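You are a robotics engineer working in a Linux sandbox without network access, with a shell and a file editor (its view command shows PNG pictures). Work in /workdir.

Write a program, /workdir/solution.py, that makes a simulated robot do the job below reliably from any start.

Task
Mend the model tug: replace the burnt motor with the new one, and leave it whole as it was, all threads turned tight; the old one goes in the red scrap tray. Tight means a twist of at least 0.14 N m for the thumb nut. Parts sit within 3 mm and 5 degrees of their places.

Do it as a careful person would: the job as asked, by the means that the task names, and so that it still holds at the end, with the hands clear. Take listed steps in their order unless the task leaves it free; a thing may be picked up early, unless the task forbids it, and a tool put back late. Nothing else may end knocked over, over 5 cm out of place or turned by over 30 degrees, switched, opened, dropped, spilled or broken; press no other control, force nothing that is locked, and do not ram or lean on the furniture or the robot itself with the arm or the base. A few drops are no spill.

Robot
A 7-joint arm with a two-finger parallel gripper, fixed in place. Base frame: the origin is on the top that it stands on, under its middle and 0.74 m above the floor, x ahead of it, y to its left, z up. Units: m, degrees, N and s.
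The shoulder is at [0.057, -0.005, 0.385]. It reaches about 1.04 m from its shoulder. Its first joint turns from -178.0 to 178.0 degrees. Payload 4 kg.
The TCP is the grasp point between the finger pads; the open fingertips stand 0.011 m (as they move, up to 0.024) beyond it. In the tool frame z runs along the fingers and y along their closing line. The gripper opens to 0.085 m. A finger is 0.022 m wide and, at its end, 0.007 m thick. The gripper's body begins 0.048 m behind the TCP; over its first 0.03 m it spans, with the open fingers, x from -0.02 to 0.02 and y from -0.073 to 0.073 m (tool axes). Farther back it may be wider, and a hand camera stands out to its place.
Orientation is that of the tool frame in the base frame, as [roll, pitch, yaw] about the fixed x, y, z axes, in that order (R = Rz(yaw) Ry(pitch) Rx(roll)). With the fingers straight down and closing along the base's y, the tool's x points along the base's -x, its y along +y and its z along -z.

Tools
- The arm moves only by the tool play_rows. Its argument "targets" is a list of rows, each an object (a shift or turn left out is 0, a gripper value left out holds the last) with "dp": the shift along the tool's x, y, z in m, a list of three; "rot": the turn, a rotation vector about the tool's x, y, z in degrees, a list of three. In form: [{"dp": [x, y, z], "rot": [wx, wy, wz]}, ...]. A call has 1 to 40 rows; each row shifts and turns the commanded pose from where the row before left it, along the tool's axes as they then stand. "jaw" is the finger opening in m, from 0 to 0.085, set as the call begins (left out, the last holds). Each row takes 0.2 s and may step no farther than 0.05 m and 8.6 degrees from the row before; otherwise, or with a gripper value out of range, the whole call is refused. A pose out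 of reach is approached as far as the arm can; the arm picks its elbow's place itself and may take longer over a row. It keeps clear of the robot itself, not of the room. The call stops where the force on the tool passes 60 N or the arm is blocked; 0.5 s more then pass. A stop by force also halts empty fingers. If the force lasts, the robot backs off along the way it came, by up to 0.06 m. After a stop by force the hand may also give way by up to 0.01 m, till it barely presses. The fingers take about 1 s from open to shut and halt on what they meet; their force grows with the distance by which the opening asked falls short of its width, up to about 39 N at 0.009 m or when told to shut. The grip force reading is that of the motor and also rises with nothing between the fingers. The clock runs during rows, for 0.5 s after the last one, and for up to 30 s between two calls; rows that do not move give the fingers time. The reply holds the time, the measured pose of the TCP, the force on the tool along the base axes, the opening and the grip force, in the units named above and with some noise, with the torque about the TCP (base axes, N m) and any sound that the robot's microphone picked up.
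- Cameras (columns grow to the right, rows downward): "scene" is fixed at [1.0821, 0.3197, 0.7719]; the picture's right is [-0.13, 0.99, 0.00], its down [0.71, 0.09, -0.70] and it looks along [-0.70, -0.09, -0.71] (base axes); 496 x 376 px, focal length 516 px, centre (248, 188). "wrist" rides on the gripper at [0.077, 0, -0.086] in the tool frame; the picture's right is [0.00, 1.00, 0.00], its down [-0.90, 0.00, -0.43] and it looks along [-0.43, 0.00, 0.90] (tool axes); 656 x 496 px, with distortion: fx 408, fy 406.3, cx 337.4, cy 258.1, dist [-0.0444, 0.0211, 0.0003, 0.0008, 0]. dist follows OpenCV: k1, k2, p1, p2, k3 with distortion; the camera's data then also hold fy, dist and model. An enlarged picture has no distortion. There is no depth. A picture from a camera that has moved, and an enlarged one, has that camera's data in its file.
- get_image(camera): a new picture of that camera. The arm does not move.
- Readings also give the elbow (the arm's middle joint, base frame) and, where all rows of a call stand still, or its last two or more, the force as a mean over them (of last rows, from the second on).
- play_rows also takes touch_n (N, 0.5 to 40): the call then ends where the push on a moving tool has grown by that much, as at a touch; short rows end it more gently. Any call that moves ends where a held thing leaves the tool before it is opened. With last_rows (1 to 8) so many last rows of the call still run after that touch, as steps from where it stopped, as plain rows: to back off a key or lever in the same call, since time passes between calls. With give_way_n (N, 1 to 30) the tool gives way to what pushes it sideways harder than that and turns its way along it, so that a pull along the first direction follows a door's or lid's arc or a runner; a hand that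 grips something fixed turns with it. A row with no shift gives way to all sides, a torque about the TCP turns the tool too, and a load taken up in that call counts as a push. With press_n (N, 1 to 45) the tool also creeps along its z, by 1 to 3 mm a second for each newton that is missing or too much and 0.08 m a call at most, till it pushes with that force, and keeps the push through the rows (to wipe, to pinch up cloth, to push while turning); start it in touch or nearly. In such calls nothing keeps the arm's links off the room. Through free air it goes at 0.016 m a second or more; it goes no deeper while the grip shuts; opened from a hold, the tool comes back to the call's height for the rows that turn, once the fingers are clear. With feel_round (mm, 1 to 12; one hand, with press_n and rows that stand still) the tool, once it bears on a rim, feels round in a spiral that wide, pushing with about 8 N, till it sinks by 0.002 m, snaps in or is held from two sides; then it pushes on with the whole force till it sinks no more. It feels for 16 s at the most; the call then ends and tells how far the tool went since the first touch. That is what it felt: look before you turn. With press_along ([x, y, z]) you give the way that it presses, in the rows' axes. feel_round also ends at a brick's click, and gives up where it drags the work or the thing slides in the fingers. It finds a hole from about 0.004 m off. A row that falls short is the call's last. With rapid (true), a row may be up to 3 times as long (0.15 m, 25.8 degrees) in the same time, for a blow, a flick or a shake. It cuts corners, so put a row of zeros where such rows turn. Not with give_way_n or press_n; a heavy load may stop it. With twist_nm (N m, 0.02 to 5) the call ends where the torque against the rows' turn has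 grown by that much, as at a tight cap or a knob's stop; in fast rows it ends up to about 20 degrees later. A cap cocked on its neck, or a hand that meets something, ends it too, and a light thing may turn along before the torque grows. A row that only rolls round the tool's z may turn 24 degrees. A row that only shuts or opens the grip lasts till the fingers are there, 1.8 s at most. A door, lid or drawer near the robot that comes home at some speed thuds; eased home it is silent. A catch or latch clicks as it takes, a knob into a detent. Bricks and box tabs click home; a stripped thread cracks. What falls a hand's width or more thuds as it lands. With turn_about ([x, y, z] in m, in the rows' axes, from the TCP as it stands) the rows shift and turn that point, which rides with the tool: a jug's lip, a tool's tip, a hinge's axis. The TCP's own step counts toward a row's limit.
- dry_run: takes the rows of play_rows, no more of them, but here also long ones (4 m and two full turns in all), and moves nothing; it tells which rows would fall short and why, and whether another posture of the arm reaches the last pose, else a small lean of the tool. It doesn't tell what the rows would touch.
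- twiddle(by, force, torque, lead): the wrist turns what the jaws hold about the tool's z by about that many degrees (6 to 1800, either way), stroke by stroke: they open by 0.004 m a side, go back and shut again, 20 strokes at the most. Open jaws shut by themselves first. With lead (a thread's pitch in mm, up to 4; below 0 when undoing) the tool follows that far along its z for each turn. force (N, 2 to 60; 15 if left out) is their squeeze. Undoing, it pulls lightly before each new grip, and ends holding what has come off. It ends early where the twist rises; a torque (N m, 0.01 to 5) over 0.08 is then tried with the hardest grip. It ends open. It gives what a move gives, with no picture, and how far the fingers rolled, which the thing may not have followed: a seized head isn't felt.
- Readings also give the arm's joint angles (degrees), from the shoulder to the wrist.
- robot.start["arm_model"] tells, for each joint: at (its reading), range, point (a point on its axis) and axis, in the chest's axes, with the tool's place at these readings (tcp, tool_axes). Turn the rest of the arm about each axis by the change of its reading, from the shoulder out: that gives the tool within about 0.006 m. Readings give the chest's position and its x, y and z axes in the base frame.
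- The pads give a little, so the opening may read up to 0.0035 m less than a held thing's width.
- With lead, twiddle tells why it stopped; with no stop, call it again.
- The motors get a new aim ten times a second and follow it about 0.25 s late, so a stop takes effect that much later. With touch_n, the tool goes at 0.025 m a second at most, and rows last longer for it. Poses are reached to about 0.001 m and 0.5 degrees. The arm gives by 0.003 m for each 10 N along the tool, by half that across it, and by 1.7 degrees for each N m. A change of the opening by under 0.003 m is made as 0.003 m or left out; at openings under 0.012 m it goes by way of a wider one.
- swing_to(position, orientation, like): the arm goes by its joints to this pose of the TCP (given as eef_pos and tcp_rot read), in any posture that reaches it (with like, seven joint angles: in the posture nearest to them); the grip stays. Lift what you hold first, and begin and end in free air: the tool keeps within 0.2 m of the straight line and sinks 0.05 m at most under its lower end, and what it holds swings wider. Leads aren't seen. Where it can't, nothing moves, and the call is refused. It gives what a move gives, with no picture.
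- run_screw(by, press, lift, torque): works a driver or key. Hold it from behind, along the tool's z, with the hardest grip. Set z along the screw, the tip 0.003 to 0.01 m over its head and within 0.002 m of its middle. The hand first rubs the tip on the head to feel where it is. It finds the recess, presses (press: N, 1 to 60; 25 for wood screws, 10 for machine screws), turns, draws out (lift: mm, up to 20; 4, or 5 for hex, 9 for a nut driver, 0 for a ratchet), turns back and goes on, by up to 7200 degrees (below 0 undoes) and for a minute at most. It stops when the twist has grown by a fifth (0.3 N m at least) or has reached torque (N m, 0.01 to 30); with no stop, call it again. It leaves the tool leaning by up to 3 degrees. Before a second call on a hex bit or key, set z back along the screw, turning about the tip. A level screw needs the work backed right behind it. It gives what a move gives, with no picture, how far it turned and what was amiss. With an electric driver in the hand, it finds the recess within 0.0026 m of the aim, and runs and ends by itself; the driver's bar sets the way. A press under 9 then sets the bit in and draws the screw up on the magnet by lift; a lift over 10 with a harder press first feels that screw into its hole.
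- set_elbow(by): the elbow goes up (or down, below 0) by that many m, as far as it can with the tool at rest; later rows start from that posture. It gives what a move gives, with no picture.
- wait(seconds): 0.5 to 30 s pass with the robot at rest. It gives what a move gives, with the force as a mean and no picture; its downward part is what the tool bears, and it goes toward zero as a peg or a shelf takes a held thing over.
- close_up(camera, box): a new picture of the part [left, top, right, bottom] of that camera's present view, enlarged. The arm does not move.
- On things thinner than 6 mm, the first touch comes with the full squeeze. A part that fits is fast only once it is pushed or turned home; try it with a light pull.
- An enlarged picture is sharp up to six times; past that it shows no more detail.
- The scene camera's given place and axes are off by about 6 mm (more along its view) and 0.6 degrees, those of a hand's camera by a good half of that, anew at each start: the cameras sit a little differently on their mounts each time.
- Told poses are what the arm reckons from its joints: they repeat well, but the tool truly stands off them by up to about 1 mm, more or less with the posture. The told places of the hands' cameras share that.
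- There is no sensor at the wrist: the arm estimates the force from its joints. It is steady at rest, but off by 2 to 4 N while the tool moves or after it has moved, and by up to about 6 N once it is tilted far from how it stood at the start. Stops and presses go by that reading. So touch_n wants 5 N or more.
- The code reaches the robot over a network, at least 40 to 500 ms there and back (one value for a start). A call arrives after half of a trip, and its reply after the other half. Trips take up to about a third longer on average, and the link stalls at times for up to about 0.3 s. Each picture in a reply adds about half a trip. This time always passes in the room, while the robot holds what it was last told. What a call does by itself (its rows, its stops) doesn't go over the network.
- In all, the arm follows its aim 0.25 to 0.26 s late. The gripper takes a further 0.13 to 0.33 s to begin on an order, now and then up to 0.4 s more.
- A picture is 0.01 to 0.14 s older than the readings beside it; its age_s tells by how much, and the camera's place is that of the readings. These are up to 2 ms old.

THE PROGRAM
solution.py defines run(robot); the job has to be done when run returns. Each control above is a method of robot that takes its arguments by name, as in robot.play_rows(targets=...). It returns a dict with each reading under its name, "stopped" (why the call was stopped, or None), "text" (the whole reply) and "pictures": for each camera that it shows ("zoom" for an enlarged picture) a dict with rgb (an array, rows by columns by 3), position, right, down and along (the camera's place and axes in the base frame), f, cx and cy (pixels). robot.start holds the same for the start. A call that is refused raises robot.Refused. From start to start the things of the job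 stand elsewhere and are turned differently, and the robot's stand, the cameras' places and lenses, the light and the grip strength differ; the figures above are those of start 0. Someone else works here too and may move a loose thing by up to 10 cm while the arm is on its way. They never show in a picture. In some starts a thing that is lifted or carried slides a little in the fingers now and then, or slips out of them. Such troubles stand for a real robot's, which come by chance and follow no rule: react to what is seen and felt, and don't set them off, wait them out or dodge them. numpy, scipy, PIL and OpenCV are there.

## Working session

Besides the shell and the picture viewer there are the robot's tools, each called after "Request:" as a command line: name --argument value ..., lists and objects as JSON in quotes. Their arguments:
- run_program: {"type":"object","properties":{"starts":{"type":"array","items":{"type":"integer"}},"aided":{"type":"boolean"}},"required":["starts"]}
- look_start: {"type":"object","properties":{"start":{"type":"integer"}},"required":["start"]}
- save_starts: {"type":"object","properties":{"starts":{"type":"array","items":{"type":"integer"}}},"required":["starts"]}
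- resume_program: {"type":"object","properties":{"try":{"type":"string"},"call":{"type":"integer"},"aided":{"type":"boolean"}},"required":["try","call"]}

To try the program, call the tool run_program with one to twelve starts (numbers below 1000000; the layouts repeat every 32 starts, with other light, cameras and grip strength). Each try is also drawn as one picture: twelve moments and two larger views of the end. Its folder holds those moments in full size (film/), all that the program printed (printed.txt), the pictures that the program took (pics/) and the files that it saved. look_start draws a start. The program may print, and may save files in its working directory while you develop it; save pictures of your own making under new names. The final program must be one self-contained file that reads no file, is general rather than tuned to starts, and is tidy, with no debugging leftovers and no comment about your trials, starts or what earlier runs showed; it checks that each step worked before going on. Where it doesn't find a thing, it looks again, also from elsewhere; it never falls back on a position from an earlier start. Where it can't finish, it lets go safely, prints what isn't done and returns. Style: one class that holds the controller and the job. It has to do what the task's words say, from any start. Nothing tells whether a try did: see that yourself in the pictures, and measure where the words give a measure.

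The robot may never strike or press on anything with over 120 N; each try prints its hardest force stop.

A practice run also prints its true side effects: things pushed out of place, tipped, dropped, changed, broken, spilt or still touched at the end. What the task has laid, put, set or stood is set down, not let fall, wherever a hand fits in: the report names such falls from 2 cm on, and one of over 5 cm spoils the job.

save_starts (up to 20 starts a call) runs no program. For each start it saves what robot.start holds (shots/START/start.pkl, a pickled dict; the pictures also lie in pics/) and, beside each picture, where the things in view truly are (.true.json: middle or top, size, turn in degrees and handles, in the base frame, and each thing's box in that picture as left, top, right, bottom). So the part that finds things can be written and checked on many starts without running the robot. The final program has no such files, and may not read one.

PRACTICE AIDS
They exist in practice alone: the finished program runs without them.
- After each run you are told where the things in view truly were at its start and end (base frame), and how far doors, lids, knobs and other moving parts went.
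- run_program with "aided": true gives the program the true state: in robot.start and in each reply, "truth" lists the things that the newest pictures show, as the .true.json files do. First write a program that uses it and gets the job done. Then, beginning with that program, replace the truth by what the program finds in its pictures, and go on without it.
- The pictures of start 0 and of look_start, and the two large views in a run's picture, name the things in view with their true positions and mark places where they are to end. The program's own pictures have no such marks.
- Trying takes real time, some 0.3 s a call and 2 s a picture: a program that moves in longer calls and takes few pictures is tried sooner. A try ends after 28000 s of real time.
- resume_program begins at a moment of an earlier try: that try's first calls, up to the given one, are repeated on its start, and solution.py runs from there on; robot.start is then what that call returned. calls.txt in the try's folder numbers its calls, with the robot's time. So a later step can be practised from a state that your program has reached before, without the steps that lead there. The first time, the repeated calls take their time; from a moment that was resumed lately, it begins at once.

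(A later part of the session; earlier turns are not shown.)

```bash
cd /workdir && ls src dev tools && wc -l src/* && cat tools/build.sh
```

```text
dev:
base.py
bundle.py
check.py
crop.py
debug.py
dim.pkl
geo.py
lib.py
mkset.py
mock.py
models.py
mounts.pkl
sc_drag.py
sc_drop.py
sc_house.py
sc_toss.py
t_drops.py
t_house.py
t_nut.py
t_nut2.py
t_nut3.py
t_nut4.py
t_replay.py
t_seek.py
t_track.py
t_tug.py
views.pkl
views500.pkl

src:
a_geometry.py
b_models.py
c_vision.py
d_things.py
e_planning.py
f_robot.py

tools:
build.sh
ed.py
grid.py
mk.sh
mont.py
show.py
tab.py
  253 src/a_geometry.py
  153 src/b_models.py
  276 src/c_vision.py
  198 src/d_things.py
  164 src/e_planning.py
  789 src/f_robot.py
 1833 total
#!/bin/sh
# build.sh [dev [scenario.py]]
cd /workdir && cat src/[a-f]_*.py > solution.py
if [ "$1" = dev ]; then cat dev/debug.py $2 >> solution.py; fi
python -m py_compile solution.py && rm -rf __pycache__
```

```bash
cd /workdir && cat src/a*.py src/b*.py
```

```text
"""Replaces the burnt motor of the model tug and closes the tug again.

Every thing is modelled as a few convex prisms.  The same models serve to find
and measure things in the pictures and to plan grips that touch nothing else.
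Poses are 4 x 4 matrices in metres; the shapes are written down in millimetres.
"""
from contextlib import suppress
from functools import cache
from itertools import islice, product
from types import SimpleNamespace

import cv2
import numpy as np
from numpy.linalg import inv as inverse
from scipy.optimize import least_squares
from scipy.spatial.transform import Rotation

MM = 0.001
UP = np.array([0.0, 0.0, 1.0])

# For each tint: log(red / green) and log(blue / green) against the mat's, their tolerance, the range of
# log brightness against the mat's, and the way in RGB in which it stands out from what is around it.
TINTS = {
    "mat": (0.0, 0.0, 0.10, -1.2, 0.8, (0, 0, 0)),
    "white": (0.29, 0.07, 0.11, -0.75, 3.0, (1, 1, 2)),
    "steel": (0.29, 0.07, 0.14, -5.0, 3.0, (0, 0, 0)),
    "dark": (0.35, 0.06, 0.16, -5.0, -0.35, (-1, -1, -1)),
    "wood": (0.47, -0.13, 0.13, -1.2, 0.8, (0, 0, 0)),
    "brown": (0.64, -0.02, 0.16, -1.8, 0.4, (0, 0, 0)),
    "yellow": (0.50, -0.66, 0.23, -1.3, 1.2, (1, 0, -1)),
    "brass": (0.46, -0.54, 0.19, -1.3, 3.0, (1, 0, -1)),
    "polished": (0.40, -0.54, 0.35, -2.5, 3.0, (0, 0, 0)),
    "blue": (-0.10, 0.45, 0.17, -1.5, 1.0, (-1, 0, 1)),
    "red": (0.90, 0.09, 0.22, -1.8, 0.6, (1, -1, 0)),
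}


# ---------------------------------------------------------------- poses

def pose(x=0.0, y=0.0, z=0.0, roll=0.0, pitch=0.0, yaw=0.0):
    result = np.eye(4)
    result[:3, :3] = Rotation.from_euler("xyz", [roll, pitch, yaw], degrees=True).as_matrix()
    result[:3, 3] = x, y, z
    return result


def nudge(step):
    """Pose from a shift (m) and a rotation vector (rad)."""
    result = np.eye(4)
    result[:3, :3] = cv2.Rodrigues(np.array(step[3:], float))[0]
    result[:3, 3] = step[:3]
    return result


def carry(at, points):
    return points @ at[:3, :3].T + at[:3, 3]


def shifted(at, shift):
    result = at.copy()
    result[:3, 3] += shift
    return result


def raised(at, height):
    return shifted(at, UP * height)


def at_height(at, height):
    return raised(at, height - at[2, 3])


def spun(at, turn):
    """The pose turned on the spot, about the fixed axes."""
    return shifted(turn @ shifted(at, -at[:3, 3]), at[:3, 3])


def turned(at, angle):
    return spun(at, pose(yaw=angle))


def leant(old, new):
    """The least turn that takes one direction to another."""
    return nudge(np.r_[0, 0, 0, unit(np.cross(old, new)) * np.arccos(np.clip(old @ new, -1, 1))])


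def lean(at):
    """Angle of a pose's z axis from straight up."""
    return np.degrees(np.arccos(np.clip(at[2, 2], -1, 1)))


def bearing(points):
    return np.degrees(np.arctan2(points[..., 1], points[..., 0]))


def distance(a, b):
    return np.linalg.norm(a[:3, 3] - b[:3, 3])


def turn_between(a, b):
    return np.degrees(Rotation.from_matrix(a[:3, :3].T @ b[:3, :3]).magnitude())


def wrap(angle):
    return (angle + 180.0) % 360.0 - 180.0


def unit(vectors):
    return vectors / (np.linalg.norm(vectors, axis=-1, keepdims=True) + 1e-12)


def ranked(guesses):
    """Some (likeness, pose) pairs, the best first."""
    return sorted(guesses, key=lambda guess: -guess[0])


def best(guesses):
    return (ranked(guesses) or [(0.0, None)])[0]


# ---------------------------------------------------------------- solids

def prism(outline, low, high, tint=None, sides=None, at=np.eye(4), seen=True):
    """Convex outline (counter-clockwise, mm) drawn out along z.

    tint is the colour of the two ends and sides that of the wall ("" where it
    mirrors its surroundings).  Unless seen, its edges are not looked for.
    """
    outline = np.array(outline, float) * MM
    count = len(outline)
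    rings = [carry(at, np.c_[outline, np.full(count, z * MM)]) for z in (low, high)]
    up = at[:3, 2]
    walls = unit(np.cross(np.roll(rings[0], -1, 0) - rings[0], up))
    faces = [(np.array([rings[0][i - 1], rings[0][i], rings[1][i], rings[1][i - 1]]), walls[i - 1],
              tint if sides is None else sides) for i in range(count)]
    bottom, top = (rings[0], -up, tint), (rings[1], up, tint)
    edges = []
    for i in range(count):
        edges += [(rings[0][i - 1], rings[0][i], faces[i], bottom), (rings[1][i - 1], rings[1][i], faces[i], top),
                  (rings[0][i - 1], rings[1][i - 1], faces[i], faces[i - 1])]
    return SimpleNamespace(edges=edges, faces=faces + [bottom, top], seen=seen, corners=np.vstack(rings))


def rectangle(x0, x1, y0, y1):
    (x0, x1), (y0, y1) = sorted((x0, x1)), sorted((y0, y1))
    return [(x0, y0), (x1, y0), (x1, y1), (x0, y1)]


def box(x0, x1, y0, y1, *args, **options):
    return prism(rectangle(x0, x1, y0, y1), *args, **options)


def circle(radius, x=0.0, y=0.0, corners=24):
    angles = np.arange(corners) * 2 * np.pi / corners
    return np.c_[x + radius * np.cos(angles), y + radius * np.sin(angles)]


def rod(a, b, radius, tint):
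    a, b = np.array(a, float), np.array(b, float)
    at = pose(*a * MM, 0, 90, np.degrees(np.arctan2(b[1] - a[1], b[0] - a[0])))
    solid = prism(circle(radius, corners=14), 0, np.linalg.norm(b - a), tint, at=at)
    solid.edges = solid.edges[2::3]
    return solid


def mark(outline, height, at, tint=None):
    """A patch or a hollow on a face at this height; its rim is seen like a low ridge, from one side only."""
    solid = prism(outline, height - 0.5, height + 0.1, tint, "", at=at)
    solid.edges = [(a, b, *[(None, unit(top[1] + slope * wall[1]), None) for slope in (0.3, -0.3)])
                   for a, b, wall, top in solid.edges[1::3]]
    return solid


def spread(corners, normal, spacing):
    """Points that cover a convex face evenly."""
    middle = corners.mean(0)
    u = unit(corners[1] - corners[0])
    axes = np.array([u, np.cross(normal, u)])
    flat = (corners - middle) @ axes.T
    lines = []
    for low, high in zip(flat.min(0), flat.max(0)):
        count = max(1, round((high - low) / spacing))
        lines.append(low + (np.arange(count) + 0.5) * (high - low) / count)
    grid = np.array(list(product(*lines)))
    inside = [cv2.pointPolygonTest(flat.astype(np.float32), tuple(p), False) >= 0 for p in grid]
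    return middle + grid[inside] @ axes


def shape(solids, spacing):
    """Gathers solids into planes, points along their edges and points on their skin."""
    planes, first, rim, skin, outer = [], [], [], [], []
    for solid in solids:
        first.append(len(planes))
        planes += [np.r_[normal, -normal @ corners[0]] for corners, normal, _ in solid.faces]
        outer.append(solid.corners)
        for a, b, left, right in solid.edges:
            length = np.linalg.norm(b - a)
            count = max(1, round(length / (spacing * MM)))
            points = a + np.outer((np.arange(count) + 0.5) / count, b - a)
            outer.append(points)
            if solid.seen:
                weight = min(1.0, length / (spacing * MM))
                keys = [TINTS[face[2]][5] if face[2] else (0, 0, 0) for face in (left, right)]
                rim += [np.r_[p, unit(b - a), left[1], right[1], weight, keys[0], keys[1]] for p in points]
        for corners, normal, tint in solid.faces:
            if tint:
                skin += [(p, normal, tint) for p in spread(corners, normal, 2 * spacing * MM)]
    rim = np.array(rim).reshape(-1, 19)
    outer = np.vstack(outer)
    return SimpleNamespace(
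        planes=np.array(planes), first=np.array(first), outer=outer,
        low=outer.min(0), high=outer.max(0), corners=[solid.corners for solid in solids],
        rim=rim[:, :3], along=rim[:, 3:6], left=rim[:, 6:9], right=rim[:, 9:12], weight=rim[:, 12],
        left_key=rim[:, 13:16], right_key=rim[:, 16:19],
        sharp=(rim[:, 6:9] * rim[:, 9:12]).sum(1) < 0.85,
        skin=np.array([s[0] for s in skin]).reshape(-1, 3),
        outward=np.array([s[1] for s in skin]).reshape(-1, 3),
        tints=np.array([list(TINTS).index(s[2]) for s in skin], int))


def clearance(points, form, at):
    """Rough distance of each point from a shape; below zero inside it."""
    heights = carry(inverse(at), points) @ form.planes[:, :3].T + form.planes[:, 3]
    return np.maximum.reduceat(heights, form.first, 1).min(1)


def hidden(points, eye, form, at, swell):
    """Tells for each point whether a shape, swollen by so much, hides it from the eye."""
    back = inverse(at)
    near = carry(back, points) @ form.planes[:, :3].T + form.planes[:, 3] - swell
    far = form.planes[:, :3] @ carry(back, eye) + form.planes[:, 3] - swell
    cross = near / np.where(near == far, 1e-12, near - far)
    enter = np.where(near > 0, np.where(far < 0, cross, 2.0), 0.0)
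    leave = np.where((near <= 0) & (far > 0), cross, 1.0)
    return (np.maximum.reduceat(enter, form.first, 1)
            < np.minimum.reduceat(leave, form.first, 1)).any(1)


def gap(form, at, other, other_at, limit):
    """Rough distance between two shapes, where it is less than limit."""
    for a, a_at, b, b_at in ((form, at, other, other_at), (other, other_at, form, at)):
        points = carry(inverse(b_at) @ a_at, a.outer)
        near = points[((points > b.low - limit) & (points < b.high + limit)).all(1)]
        if len(near):
            limit = min(limit, clearance(near, b, np.eye(4)).min())
            if limit <= 0:
                break
    return limit


def resting(form, at, level):
    """The pose moved up or down till the shape's lowest point is at a level."""
    return raised(at, level - carry(at, form.outer)[:, 2].min())


# ---------------------------------------------------------------- the things

MAT_TOP, DECK_TOP, TRAY_FLOOR = 0.010, 0.072, 0.014
STUDS = {"fore nut": (40, 13), "aft nut": (-40, -13)}
SIGNS = list(product((1, -1), repeat=2))
ALONG_X = pose(roll=90, yaw=90)


def hull_solids():
    """The hull on its stand; the origin is on the table under the motor, x points to the bow."""
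    port = [(-145, 12), (-135, 32), (-110, 46), (-60, 53), (30, 53), (80, 43), (120, 24), (145, 3)]
    deck = [(x, -y) for x, y in port] + port[::-1]
    plain = {"seen": False}
    return ([prism(deck, 45, 71.9, "wood", "", **plain), prism(np.multiply(deck, 0.8), 20, 45, **plain),
             box(-88, 88, -42, 42, 10, 22, **plain), box(-59.4, 59.4, -25, 25, 72, 75, "white", ""),
             box(20.4, 23.4, -8, 8, 75, 87.5, **plain), box(-34, -21, -7, 7, 75, 79, **plain)]
            + [rod((*a, 72.1), (*b, 72.1), 1.9, "dark") for a, b in zip(deck, deck[1:] + deck[:1])]
            + [box(52 * s, 60 * s, 18 * t, 25.5 * t, 75, 82, **plain) for s, t in SIGNS]
            + [box(13 * s, 19 * s, 12.5 * t, 16.4 * t, 75, 86.5, **plain) for s, t in SIGNS]
            + [prism(circle(3, x, y, 8), 75, 114, **plain) for x, y in STUDS.values()]
            + [prism(circle(3, x, y, 8), 72, 85, **plain) for x, y in ((113, 0), (-112, 16), (-112, -16))])


def deckhouse_solids(at=np.eye(4)):
    """The walls, the open underside, the doors and the pegs for the funnel and the wheelhouse."""
    return [box(-63.4, 63.4, -28.9, 28.9, -25.5, 25, "white", at=at),
            mark(rectangle(-60.4, 60.4, -25.9, 25.9), 25.5, at @ pose(roll=180), "white"),
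            *[mark(rectangle(40.3, 55.3, -25 * s, 12 * s), 28.9, at @ pose(roll=90 * s)) for s in (1, -1)],
            prism(circle(8.1, -30, 0, 16), 25, 34.5, at=at), box(21.3, 45.7, -11, 11, 25, 33.5, at=at)]


def wheelhouse_solids(at=np.eye(4)):
    """The roof, the walls, the lamp and the socket."""
    return [box(-22.8, 22.8, -21.8, 21.8, 14.5, 17.2, "white", at=at),
            box(-19.5, 19.5, -19.5, 19.5, -17.5, 14.5, "brown", at=at),
            prism(circle(2.9, 11.2, 0, 10), 17.2, 22.2, "polished", at=at),
            mark(rectangle(-13, 13, -12, 12), 17.5, at @ pose(roll=180))]


def funnel_solids(at=np.eye(4)):
    """The wall, its black band and the bores at both ends."""
    return [prism(circle(13.4), -20, 12.2, "yellow", at=at), prism(circle(13.7), 12.2, 20, "", "dark", at=at),
            prism(circle(11.3), 0, 20.1, at=at), mark(circle(10), 20, at @ pose(roll=180))]


def motor_solids(cap, can, flats):
    section = np.delete(np.clip(circle(11.85), (-12, -9.8), (12, 9.8)), [5, 6, 7, 17, 18, 19], 0)
    return [prism(section, -20, 12.1, can, at=ALONG_X), prism(section, 12.1, 20, cap, at=ALONG_X),
            prism(circle(4.1, corners=14), -31, -24, "brass", at=ALONG_X),
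            box(-19.9, 12, -6.1, 6.1, -9.9, 9.9, flats, "", seen=flats != can)]


def tray_solids():
    corner = circle(8, 50.3, 35.5, 12)[:4]
    rim = list(np.r_[corner, corner[::-1] * (-1, 1), -corner, corner[::-1] * (1, -1)])
    return ([box(-55, 55, -40, 40, 10, 14, "red", seen=False)]
            + [box(55 * s, 58.5 * s, -38, 38, 14, 30, "red", seen=False) for s in (1, -1)]
            + [box(-53, 53, 40 * s, 43.5 * s, 14, 30, "red", seen=False) for s in (1, -1)]
            + [rod((*a, 29.6), (*b, 29.6), 2, "red") for a, b in zip(rim, rim[1:] + rim[:1])])


def tip_reach(opening):
    """How far the fingertips stand beyond the TCP; they swing forward as they shut."""
    return np.sqrt(0.0575 ** 2 - (opening / 2 - 0.0057) ** 2) - 0.033


@cache
def hand_shapes(opening_mm):
    """The fingers alone and the whole hand with its camera, in the tool frame."""
    w, tip = opening_mm / 2, tip_reach(opening_mm * MM) / MM
    swing = np.arcsin(37 / 57.5) - np.arcsin((w - 5.5) / 57.5) - 0.12
    y, z = 30.6 + 31.7 * np.cos(swing), 31.7 * np.sin(swing) - 83.5
    fingers = []
    for at in (ALONG_X, pose(yaw=180) @ ALONG_X):
        fingers += [box(w, w + 7.3, tip - 38, tip, -11, 11, at=at),
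                    prism([(w + 2, tip - 45), (w + 17, tip - 45), (w + 16, tip - 26), (w + 13, tip - 18),
                           (w + 2, tip - 18)], -8, 8, at=at),
                    prism([(w, tip - 58), (w + 31, tip - 58), (w + 31, tip - 47), (w + 15, tip - 38),
                           (w, tip - 38)], -14, 14, at=at),
                    prism([(6, -95), (30, -95), (w + 16, tip - 48), (w, tip - 50)], -20, 20, at=at),
                    prism([(30, -95), (y + 4, z - 9), (y + 8, z), (w + 33, tip - 49), (w + 20, tip - 46)],
                          -14, 14, at=at)]
    body = [box(-20, 20, -30, 30, -70, -48), box(-38, 38, -43, 43, -160, -70), box(60, 102, -22, 22, -122, -78),
            box(-55, 86, -45, 45, -165, -120), box(-56, -30, -30, 30, -127, -88),
            prism(circle(48, corners=8), -360, -165)]
    return shape(fingers, 8), shape(fingers + body, 8)


def part(solids, spacing, cues, twins=(np.eye(4),), rests=((0, 0),), pinches=(), turns=(0,)):
    """A thing with the tints to seek it by, the turns that leave it alike and the ways it can lie.

    A pinch is the closing line (axis of the thing), the width there, the point between
    the pads, how far the fingertips may reach past that point (all mm) and its cost.
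    turns are the angles about its z axis at which only its details tell it apart.
    """
    return SimpleNamespace(form=shape(solids, spacing), cues=cues.split(), pinches=pinches, twins=twins,
                           rests=[pose(0, 0, 0, *rest) for rest in rests], turns=turns)


def motor(cap, can, flats):
    return part(motor_solids(cap, can, flats), 2, cap + " brass", [pose(), pose(roll=180)],
                [(0, 0), (90, 0), (0, 90)],
                [(1, 24, (0, 0, 0), (5, 2), 0), (0, 51, (-5.5, 0, 0), (5, 1), 20), (2, 20, (0, 0, 0), (5, 2), 30),
                 (1, 24, (13, 0, 0), (4,), 35), (1, 24, (-13, 0, 0), (4,), 35)])


ROUND = [pose(yaw=yaw) for yaw in range(0, 360, 15)]
EITHER_END = [pose(), pose(yaw=180)]
ANY_FACE = [(0, 0), (180, 0), (90, 0), (-90, 0), (0, 90), (0, -90)]
NUT = part([prism(circle(11), -2.7, 7, "polished"), prism(circle(6.75, corners=20), -7, -2.6, "polished"),
            prism(circle(3.85, corners=16), -7.1, 7.1)], 2, "brass", ROUND, [(0, 0), (0, 180), (0, 90), (0, 48)],
           [(1, 21, (0, 0, 2), (6, 3, 0), 0), (2, 14, (0, 0, 0), (5,), 60)])
PARTS = {
    "hull": part(hull_solids(), 5, "wood"),
    "tray": part(tray_solids(), 4, "red", EITHER_END),
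    "deckhouse": part(deckhouse_solids(), 4, "white", rests=ANY_FACE, turns=(0, 180), pinches=[
        (1, 58, (0, 0, 13), (9,), 0), (1, 58, (42, 0, 0), (9,), 30), (1, 58, (-42, 0, 0), (9,), 30),
        (2, 51, (0, 15, 0), (9,), 30), (2, 51, (0, -15, 0), (9,), 30),
        (2, 51, (-52, 0, 0), (6,), 40), (2, 51, (56, 0, 0), (6,), 40)]),
    "wheelhouse": part(wheelhouse_solids(), 3, "brown", rests=ANY_FACE, turns=(0, 90, 180, 270), pinches=[
        (1, 44, (0, 0, 10), (8,), 0), (0, 46, (0, 0, 10), (8,), 0), (2, 40, (0, 0, 2.5), (8,), 30)]),
    "funnel": part(funnel_solids(), 2.5, "yellow", ROUND, [(0, 0), (0, 180), (0, 90)], [
        (1, 27, (0, 0, 4), (8, 4), 0), (1, 27, (0, 0, -6), (8, 4), 10)]),
    "clamp": part([box(-50, 50, -22, 22, -3.95, 3.95, "blue"),
                   *[prism(circle(3.6, x, y, 16), -4.05, 4.05) for x, y in STUDS.values()]], 3, "blue",
                  EITHER_END, [(0, 0), (180, 0), (90, 0), (0, 90)], [
        (1, 44, (0, 0, 0), (2.5,), 0), (1, 44, (25, 0, 0), (2.5,), 25), (1, 44, (-25, 0, 0), (2.5,), 25),
        (2, 8, (0, 0, 0), (5,), 30)]),
    "fore nut": NUT,
    "aft nut": NUT,
    "burnt motor": motor("dark", "dark", "dark"),
    "new motor": motor("white", "", "steel"),
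}

# Where each part belongs, on what.
SEATS = {
    "deckhouse": ("hull", pose(z=0.0975)),
    "wheelhouse": ("deckhouse", pose(x=0.034, z=0.043)),
    "funnel": ("deckhouse", pose(x=-0.030, z=0.0455)),
    "clamp": ("hull", pose(z=0.099)),
    "burnt motor": ("hull", pose(z=0.085)),
    "new motor": ("hull", pose(z=0.085)),
    **{nut: ("hull", pose(x * MM, y * MM, 0.110)) for nut, (x, y) in STUDS.items()},
}


def whole_tug(spacing, *more):
    house = SEATS["deckhouse"][1]
    wheelhouse, funnel = (house @ SEATS[name][1] for name in ("wheelhouse", "funnel"))
    return shape(hull_solids() + deckhouse_solids(house)[:1] + wheelhouse_solids(wheelhouse)[:2]
                 + funnel_solids(funnel)[:3] + list(more), spacing)
```

```bash
cd /workdir && sed -n 1,400p src/f_robot.py
```

```text
# ---------------------------------------------------------------- the robot and its job

RETREAT = 0.07
PITCH = 1.0 * MM
THREAD = 6.0 * MM
STROKE = 315
NUT_WIDTH, NUT_OPENING = 21 * MM, 33 * MM
# Heights over its seat (mm) at which a part is lined up; the last is just clear of what it goes onto.
STATIONS = {"deckhouse": (60, 13), "wheelhouse": (22, 12), "funnel": (23, 13), "clamp": (32, 22),
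            "new motor": (25, 15), "fore nut": (18, 8), "aft nut": (18, 8)}
# Half the length, half the width and the range of heights of the room on top of a thing.
DECKS = {"hull": (0.14, 0.05, 0.06, 0.2), "deckhouse": (0.064, 0.029, 0.025, 0.055)}
DECK_BERTHS = {"fore nut": pose(0.086, 0, 0.079), "aft nut": pose(-0.086, 0, 0.079)}


class TugMender:
    """Keeps track of where every thing is, moves the arm and does the job.

    InterruptedError tells of a mishap after which a step is tried again,
    RuntimeError of one that ends the job.
    """

    def __init__(self, robot):
        self.robot = robot
        self.world = {}
        self.missing = {}
        self.held, self.load, self.width = None, {}, 0.0
        self.mount, self.board = np.eye(4), None
        self.bare = np.zeros(CELLS.shape[:2], bool)
        self.fixtures, self.keep_out = [(ROBOT_STAND, np.eye(4))], []
        self.shunned = []
        self.note(robot.start)
        self.aim = self.tool

    # ------------------------------------------------------------ the job

    def run(self):
        steps = [("find the tug, the tray and the new motor", self.survey),
                 ("take the deckhouse off", lambda: self.move_deckhouse("aside")),
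                 ("take the fore nut off", lambda: self.bring("fore nut", "aside")),
                 ("take the aft nut off", lambda: self.bring("aft nut", "aside")),
                 ("take the clamp off", lambda: self.bring("clamp", "aside")),
                 ("lay the burnt motor in the tray", lambda: self.bring("burnt motor", "tray")),
                 ("put the new motor in", lambda: self.bring("new motor", "seat")),
                 ("put the clamp back", lambda: self.bring("clamp", "seat")),
                 ("screw the fore nut on", lambda: self.screw_on("fore nut")),
                 ("screw the aft nut on", lambda: self.screw_on("aft nut")),
                 ("tighten the nuts", self.tighten_nuts),
                 ("put the deckhouse back", lambda: self.move_deckhouse("seat"))]
        for index, (_, step) in enumerate(steps):
            try:
                self.insist(step, 4)
            except (RuntimeError, self.robot.Refused) as reason:
                print(f"Stopped: {reason}. Not done:", "; ".join(words for words, _ in steps[index:]))
                break
        else:
            print("The tug is mended.")
        self.stand_clear()

    def insist(self, step, times):
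        """Tries a step till it passes without a mishap."""
        for _ in range(times):
            try:
                self.find_missing()
                return step()
            except InterruptedError as mishap:
                print(f"Trying again: {mishap}.")
        raise RuntimeError("the same step failed too often")

    def survey(self):
        """Finds the tug, sets the hand camera right by it and finds the tray and the new motor."""
        scene, tug = self.spot_tug()
        self.board = tug
        self.world = {"hull": tug}
        for name, (parent, seat) in SEATS.items():
            if name != "new motor":
                self.world[name] = self.world[parent] @ seat
        self.travel(tug @ pose(z=0.32, roll=180), 0.085)
        views = [self.look()]
        score, closer = find_tug(views[0], tug)
        if score < 0.4:
            raise InterruptedError("the tug is not where it seemed to be")
        for yaw in (-80, 80, 0):
            self.travel(closer @ pose(z=0.215, roll=180, yaw=yaw))
            views.append(self.look())
        mount, exact, misfit = calibrate(views, closer)
        if misfit > 1.2:
            raise InterruptedError("the views of the tug don't agree")
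        self.mount, self.board = mount, exact
        self.relocate("hull", exact)
        self.fixtures += [(BOARD, exact), (TABLE, exact)]
        self.keep_out = [(LEAFLET, exact)]
        self.bare = np.any([mat_in_view(view, carry(exact, CELLS)) for view in views], 0)
        scene.at = exact @ inverse(tug) @ scene.at
        for name in ("tray", "new motor"):
            at = best(guess for view in (scene, views[0]) for guess in self.sightings([view], name, (BOARD, exact)))[1]
            self.missing[name] = (exact if at is None else at, {})

    def spot_tug(self):
        """A view from afar and the tug's pose in it; the arm swings aside to give other views."""
        for swing in (0, 50, -100, 150, -200):
            if swing:
                self.travel(shifted(pose(yaw=swing) @ shifted(self.aim, -SHOULDER), SHOULDER))
            for camera in ("scene", "wrist"):
                view = self.look(camera)
                score, tug = find_tug(view)
                if score > 0.6:
                    return view, tug
        raise RuntimeError("the tug is nowhere to be seen")

    def move_deckhouse(self, where):
        self.bring("deckhouse", where)
        for name in ("wheelhouse", "funnel"):
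            self.bring(name, "seat")

    def stand_clear(self):
        """Sets down what is held and lifts the open hand away."""
        try:
            if self.held:
                self.put(self.held, *self.plan(self.held, None)[1:])
        except (InterruptedError, RuntimeError, self.robot.Refused) as mishap:
            print(f"Setting down on the spot: {mishap}.")
        try:
            if self.held:
                self.lower(at_height(self.aim, MAT_TOP), (8,))
                self.let_go(self.width + 0.012)
            self.move([at_height(self.aim, max(0.26, self.aim[2, 3]))])
        except (InterruptedError, self.robot.Refused) as mishap:
            print(f"The hand may not be clear: {mishap}.")

    # ------------------------------------------------------------ bringing things to their places

    def bring(self, name, where):
        """Gets a thing to its seat, into the tray or aside, by way of other grips where need be."""
        failures = 0
        for _ in range(14):
            try:
                if not self.held:
                    self.find_missing()
                    if self.is_at(name, where):
                        return
                    if self.on_stud(name):
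                        self.unscrew(name)
                stuck = self.held and (self.missing or failures > 1)
                move = self.plan(name, None if stuck else where)
                if not move:
                    self.drag(name)
                    continue
                if not self.held:
                    self.pick(name, move[0])
                self.put(name, *move[1:])
                if stuck:
                    self.lose(name)
                failures = 0
            except InterruptedError as mishap:
                failures = failures + 1 if self.held else 0
                print(f"Trying again: {mishap}.")
        raise RuntimeError(f"the {name} would not go to its place")

    def is_at(self, name, where):
        at = self.world[name]
        if where == "tray":
            inside = carry(inverse(self.world["tray"]) @ at, PARTS[name].form.outer)
            return (abs(inside[:, :2]) < (0.058, 0.043)).all() and inside[:, 2].min() < TRAY_FLOOR + 0.004
        if where == "aside":
            berthed = name in DECK_BERTHS and distance(at, self.world["hull"] @ DECK_BERTHS[name]) < 0.012
            return tipped(name, at) < 3 and (berthed or height_range(name, at)[0] < MAT_TOP + 0.002)
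        if name in STUDS:
            return self.on_stud(name)
        off, angle = mismatch(name, at, self.seat_of(name))
        return off < 2.2 * MM and angle < 3.5

    def on_stud(self, name):
        if name not in STUDS:
            return False
        at = inverse(self.seat_of(name)) @ self.world[name]
        return np.linalg.norm(at[:2, 3]) < 3 * MM and abs(at[2, 3] - THREAD / 2) < THREAD and lean(at) < 15

    def seat_of(self, name):
        parent, seat = SEATS[name]
        return self.world[parent] @ seat

    def places(self, name, at, where):
        """Where a thing may be put from a pose: (cost, the thing that it is put on or None, pose on that)."""
        thing = PARTS[name]
        ways = [pose(yaw=yaw) @ rest for rest in thing.rests if round(lean(rest)) % 90 == 0 for yaw in range(0, 360, 15)]
        if where == "seat":
            parent, seat = SEATS[name]
            return [(0, parent, raised(seat, THREAD * (name in STUDS)) @ twin) for twin in thing.twins]
        if where == "tray":
            return [(abs(x) + tipped(name, way) / 2, "tray", resting(thing.form, shifted(way, (x * MM, 0, 0)), TRAY_FLOOR))
                    for way in ways for x in (0, -15, 15) if abs(way[2, 0]) < 0.5]
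        if where == "aside" and name in DECK_BERTHS and at[2, 3] > DECK_TOP:
            return [(0, "hull", DECK_BERTHS[name] @ twin) for twin in thing.twins]
        steepest = {"aside": 1, "more upright": tipped(name, at) - 40, "mat": 181}[where]
        ways = [way for way in ways if tipped(name, way) < steepest]
        spots = free_spots(name, at, ways, self.obstacles(name), self.board, self.bare)
        return [(cost, None, spot) for cost, spot in spots]

    def plan(self, name, where):
        """The easiest move that the arm can make: (grip, the thing to put it on, pose on that), or None.

        It leads to the goal, or else to a spot on the mat with a way on; what is held may go to any spot.
        """
        self.unwind()
        at, too_far = self.things()[name], []
        for goals in [(where, None), ("mat", where)] * bool(where) + [("mat", None)] * bool(self.held):
            for grip, parent, place in islice(self.moves(name, at, self.held and self.grip(), *goals), 150):
                tools = [at @ grip.at] * (not self.held) + [self.placed(parent, place) @ grip.at]
                if not any(alike(tool, other) for tool in tools for other in too_far):
                    if self.reaches(tools):
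                        return grip, parent, place
                    too_far.append(tools[-1] if self.reaches(tools[:1]) else tools[0])
        if self.held:
            raise RuntimeError(f"there is no room to set the {name} down")
        return None

    def moves(self, name, at, hold, where, then=None):
        """Yields the moves for which the hand has room, the easiest first, from a pose and any grip or a given hold.

        If a later goal is named, the thing has to get on to that from its place, or at least be set more upright.
        """
        places = self.places(name, at, where)
        grips = [hold] if hold else grips_for(name, at) if places else []
        if not (places and grips):
            return
        poses = [self.placed(parent, place) for _, parent, place in places]
        tools = np.array([at @ grip.at for grip in grips])
        efforts = np.array([grip.cost for grip in grips]) + (0 if hold else strain(tools, 66) + self.aversion(tools))
        costs, drops = placing_costs(name, poses, grips, self.roll_now() if hold else last_joint(tools), where == "seat")
        costs += efforts + np.array([cost for cost, *_ in places])[:, None]
        can_pick = cache(lambda index: hold or self.access(name, at, grips[index], slanting=True))
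        can_stay = cache(lambda goal: where == "seat" or self.fits(name, poses[goal]))
        leads_on = cache(lambda goal: not then or any(next(self.moves(name, poses[goal], None, later), None)
                                                      for later in (then, "more upright")))
        faces, dead_ends = np.array(poses)[:, 2, :3], np.zeros(len(poses), bool)
        pairs = (divmod(flat, len(grips)) for flat in np.argsort(costs, None)[:np.isfinite(costs).sum()])
        for goal, index in islice(((goal, index) for goal, index in pairs
                                   if not dead_ends[goal] and can_pick(index) and can_stay(goal)), 2000):
            grip, (_, parent, place) = grips[index], places[goal]
            if self.access(name, poses[goal] @ inverse(grip.twin), grip, drops[goal, index]):
                if leads_on(goal):
                    yield grip, parent, place @ inverse(grip.twin)
                else:
                    dead_ends[goal], same_face = True, faces @ faces[goal] > 0.9
                    dead_ends |= same_face & (dead_ends[same_face].sum() >= 40)

    def grip(self):
        return SimpleNamespace(at=inverse(self.load[self.held]), twin=np.eye(4), width=self.width, cost=0.0)

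    def placed(self, parent, place):
        return self.world[parent] @ place if parent else place

    def aversion(self, tools):
        """Extra cost of grips like those that have failed."""
        failures = sum(alike(tools, other) for other in self.shunned)
        return np.where(failures < 3, 15 * failures, np.inf)

    def access(self, name, at, grip, drop=0.0, slanting=False):
        """How the hand gets to a thing at a pose and away: (its opening, the way out), or None.

        The way out is straight up or else, if it may be slanting, back along the fingers or flatter still.
        """
        others = self.obstacles(name)
        things = others | {other: at @ place for other, place in self.group(name).items()}
        tool = raised(at @ grip.at, drop)
        if not self.has_room([(hand_shapes(round(grip.width / MM))[1], tool)], others, MM):
            return None
        for way in [UP] + [-tool[:3, 2], unit(-tool[:3, 2] * (1, 1, 0.3))] * slanting:
            shifts = [way * share * RETREAT for share in (0, 0.15, 0.35, 0.65, 1)]
            shifts += [shifts[-1] + UP * height for height in (0.04, 0.08) if way is not UP]
            load = [(PARTS[name].form, shifted(at, shift)) for shift in shifts[2:]]
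            if at[2, 3] > DECK_TOP or self.has_room(load, others, 2 * MM, wary=False):
                for opening in np.minimum(grip.width + np.array([0.016, 0.008]), 0.085):
                    hand = hand_shapes(round(opening / MM))[1]
                    if self.has_room([(hand, shifted(tool, shift)) for shift in shifts], things, MM):
                        return opening, way
        return None

    def fits(self, name, at):
        return self.has_room([(PARTS[name].form, raised(at, 3 * MM))], self.obstacles(name), 2 * MM, wary=False)

    def obstacles(self, name):
        """All that is in the way of a thing; what is missing may still be where it was."""
        things = self.world | {other: last @ place for last, group in self.missing.values()
                               for other, place in group.items()}
        return {other: at for other, at in things.items() if other not in self.group(name)}

    def has_room(self, shapes, things, margin, wary=True):
        obstacles = [(PARTS[name].form, at) for name, at in things.items()] + self.fixtures + self.keep_out * wary
        return all(gap(*placed, *obstacle, margin) >= margin for placed in shapes for obstacle in obstacles)

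    def reaches(self, tools):
        """Asks the arm whether it gets to some poses in turn, each from above."""
        path, joint = [self.aim], self.joint
        for tool in tools:
            path += between(path[-1], raised(tool, 0.08), joint, 6) + [tool, raised(tool, 0.08)]
            joint = last_joint(tool)
        try:
            return "would fall short" not in self.robot.dry_run(targets=rows_along(self.aim, path[1:], 1.0, 170))
        except self.robot.Refused:
            return False

    def pick(self, name, grip):
        """Grips a thing and draws it out of where it sits."""
        planned = self.world[name] @ grip.at
        opening, way = self.access(name, self.world[name], grip, slanting=True)
        hover = way * (self.headroom(name, planned, grip.width) if way is UP else RETREAT)
        self.travel(shifted(planned, hover), opening)
        view = self.look()
        if name in self.riders("hull"):
            self.follow("hull", view)
        self.follow(name, view)
        tool = self.world[name] @ grip.at
        if distance(tool, planned) > 4 * MM or turn_between(tool, planned) > 6:
            raise InterruptedError(f"the {name} has moved")
        self.shunned.append(tool)
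        self.align(shifted(tool, hover))
        if self.lower(tool, (10, 10), way=way) > 1.5 * MM:
            self.move([shifted(tool, hover)])
            self.lose(name)
            raise InterruptedError(f"the fingers met something beside the {name}")
        self.align(tool)
        self.set_jaw(0.0)
        if abs(self.opening - grip.width) > 2.5 * MM:
            self.set_jaw(opening)
            self.move([shifted(tool, hover)])
            self.lose(name)
            raise InterruptedError(f"the fingers did not close on the {name}")
        score, at = track(self.look(), name, self.world[name], self.world)
        if score > SURE:
            self.relocate(name, at)
        self.take_up(name)
        if self.lift(UP * 0.015 if way is UP else hover, 14):
            self.lower(tool, (14,), way=way)
            self.let_go(opening)
            self.move([shifted(tool, hover)])
            raise InterruptedError(f"the {name} does not come up")
        self.shunned.pop()

    def put(self, name, parent, place):
        """Lines the held thing up, sets it down by feel, lets go and sees where it stands."""
        seated = parent == SEATS[name][0] and distance(place, SEATS[name][1]) < 0.01
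        stations = np.multiply(STATIONS[name] if seated else (25,), MM)

        def tool(height):
            return raised(self.placed(parent, place), height) @ inverse(self.load[name])

        self.travel(tool(stations[0]))
        for height in stations:
            if self.lower(tool(height), (8, 8)) > 2 * MM:
                raise InterruptedError(f"the {name} met something on its way in")
            view = self.look()
            if parent and in_sight(view, parent, self.things()) > 0.2:
                self.follow(parent, view)
            if not self.follow_load(view) and seated:
                raise InterruptedError(f"the {name} can't be made out between the fingers")
            self.align(tool(height), 3 if seated else 1)
        floor = height_range(name, self.placed(parent, place))[0]
        drop = max(0.0, floor - lowest_tip(tool(0), self.width))
        short = self.lower(tool(drop), (8, 20) if seated else (7, 7), 0.004)
        if short > (1.8 if seated else 5) * MM:
            self.bare &= np.linalg.norm(carry(self.board, CELLS) - tool(0)[:3, 3], axis=-1) > 0.05
            raise InterruptedError(f"the {name} stops {short / MM:.0f} mm short of its place")
        access = self.access(name, self.placed(parent, place), self.grip(), drop + MM)
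        self.let_go(access[0] if access else self.width + 0.008)
        self.relocate(name, self.placed(parent, place))
        self.move([raised(self.aim, self.headroom(name, self.aim, self.width))])
        view = self.look()
        if parent:
            self.follow(parent, view)
        for other in self.group(name):
            self.follow(other, view)
        if not (parent or self.riders(name)):
            self.relocate(name, right_way_round([view], name, self.world[name], self.world))

    def drag(self, name):
        """Draws a thing that can't be gripped into the open, under the shut fingertips."""
        tool, shift = self.plan_drag(name)
        self.set_jaw(0.0)
        self.travel(raised(tool, RETREAT))
        self.relocate(name, shifted(self.world[name], shift))
        self.lose(name)
        if self.lower(tool, (8, 8), 0.004) < 3 * MM:
            self.move([raised(self.aim, -3 * MM)])
            self.move([shifted(self.aim, shift)], 0.004)
        self.move([raised(self.aim, RETREAT)])

    def plan_drag(self, name):
        """Where to press on a thing, and the shift along its level that gives it the most room."""
        form, at, others = PARTS[name].form, self.world[name], self.obstacles(name)
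        shapes = [(PARTS[other].form, place) for other, place in others.items()] + self.fixtures + self.keep_out
        level = height_range(name, at)[0] - MM

        def room(shift):
            return min(gap(form, shifted(at, shift + UP * 0.05), *placed, 0.04) for placed in shapes)

        shifts = [length * pose(yaw=yaw)[:3, 0] for length, yaw in product((0.035, 0.07), range(0, 360, 20))]
```

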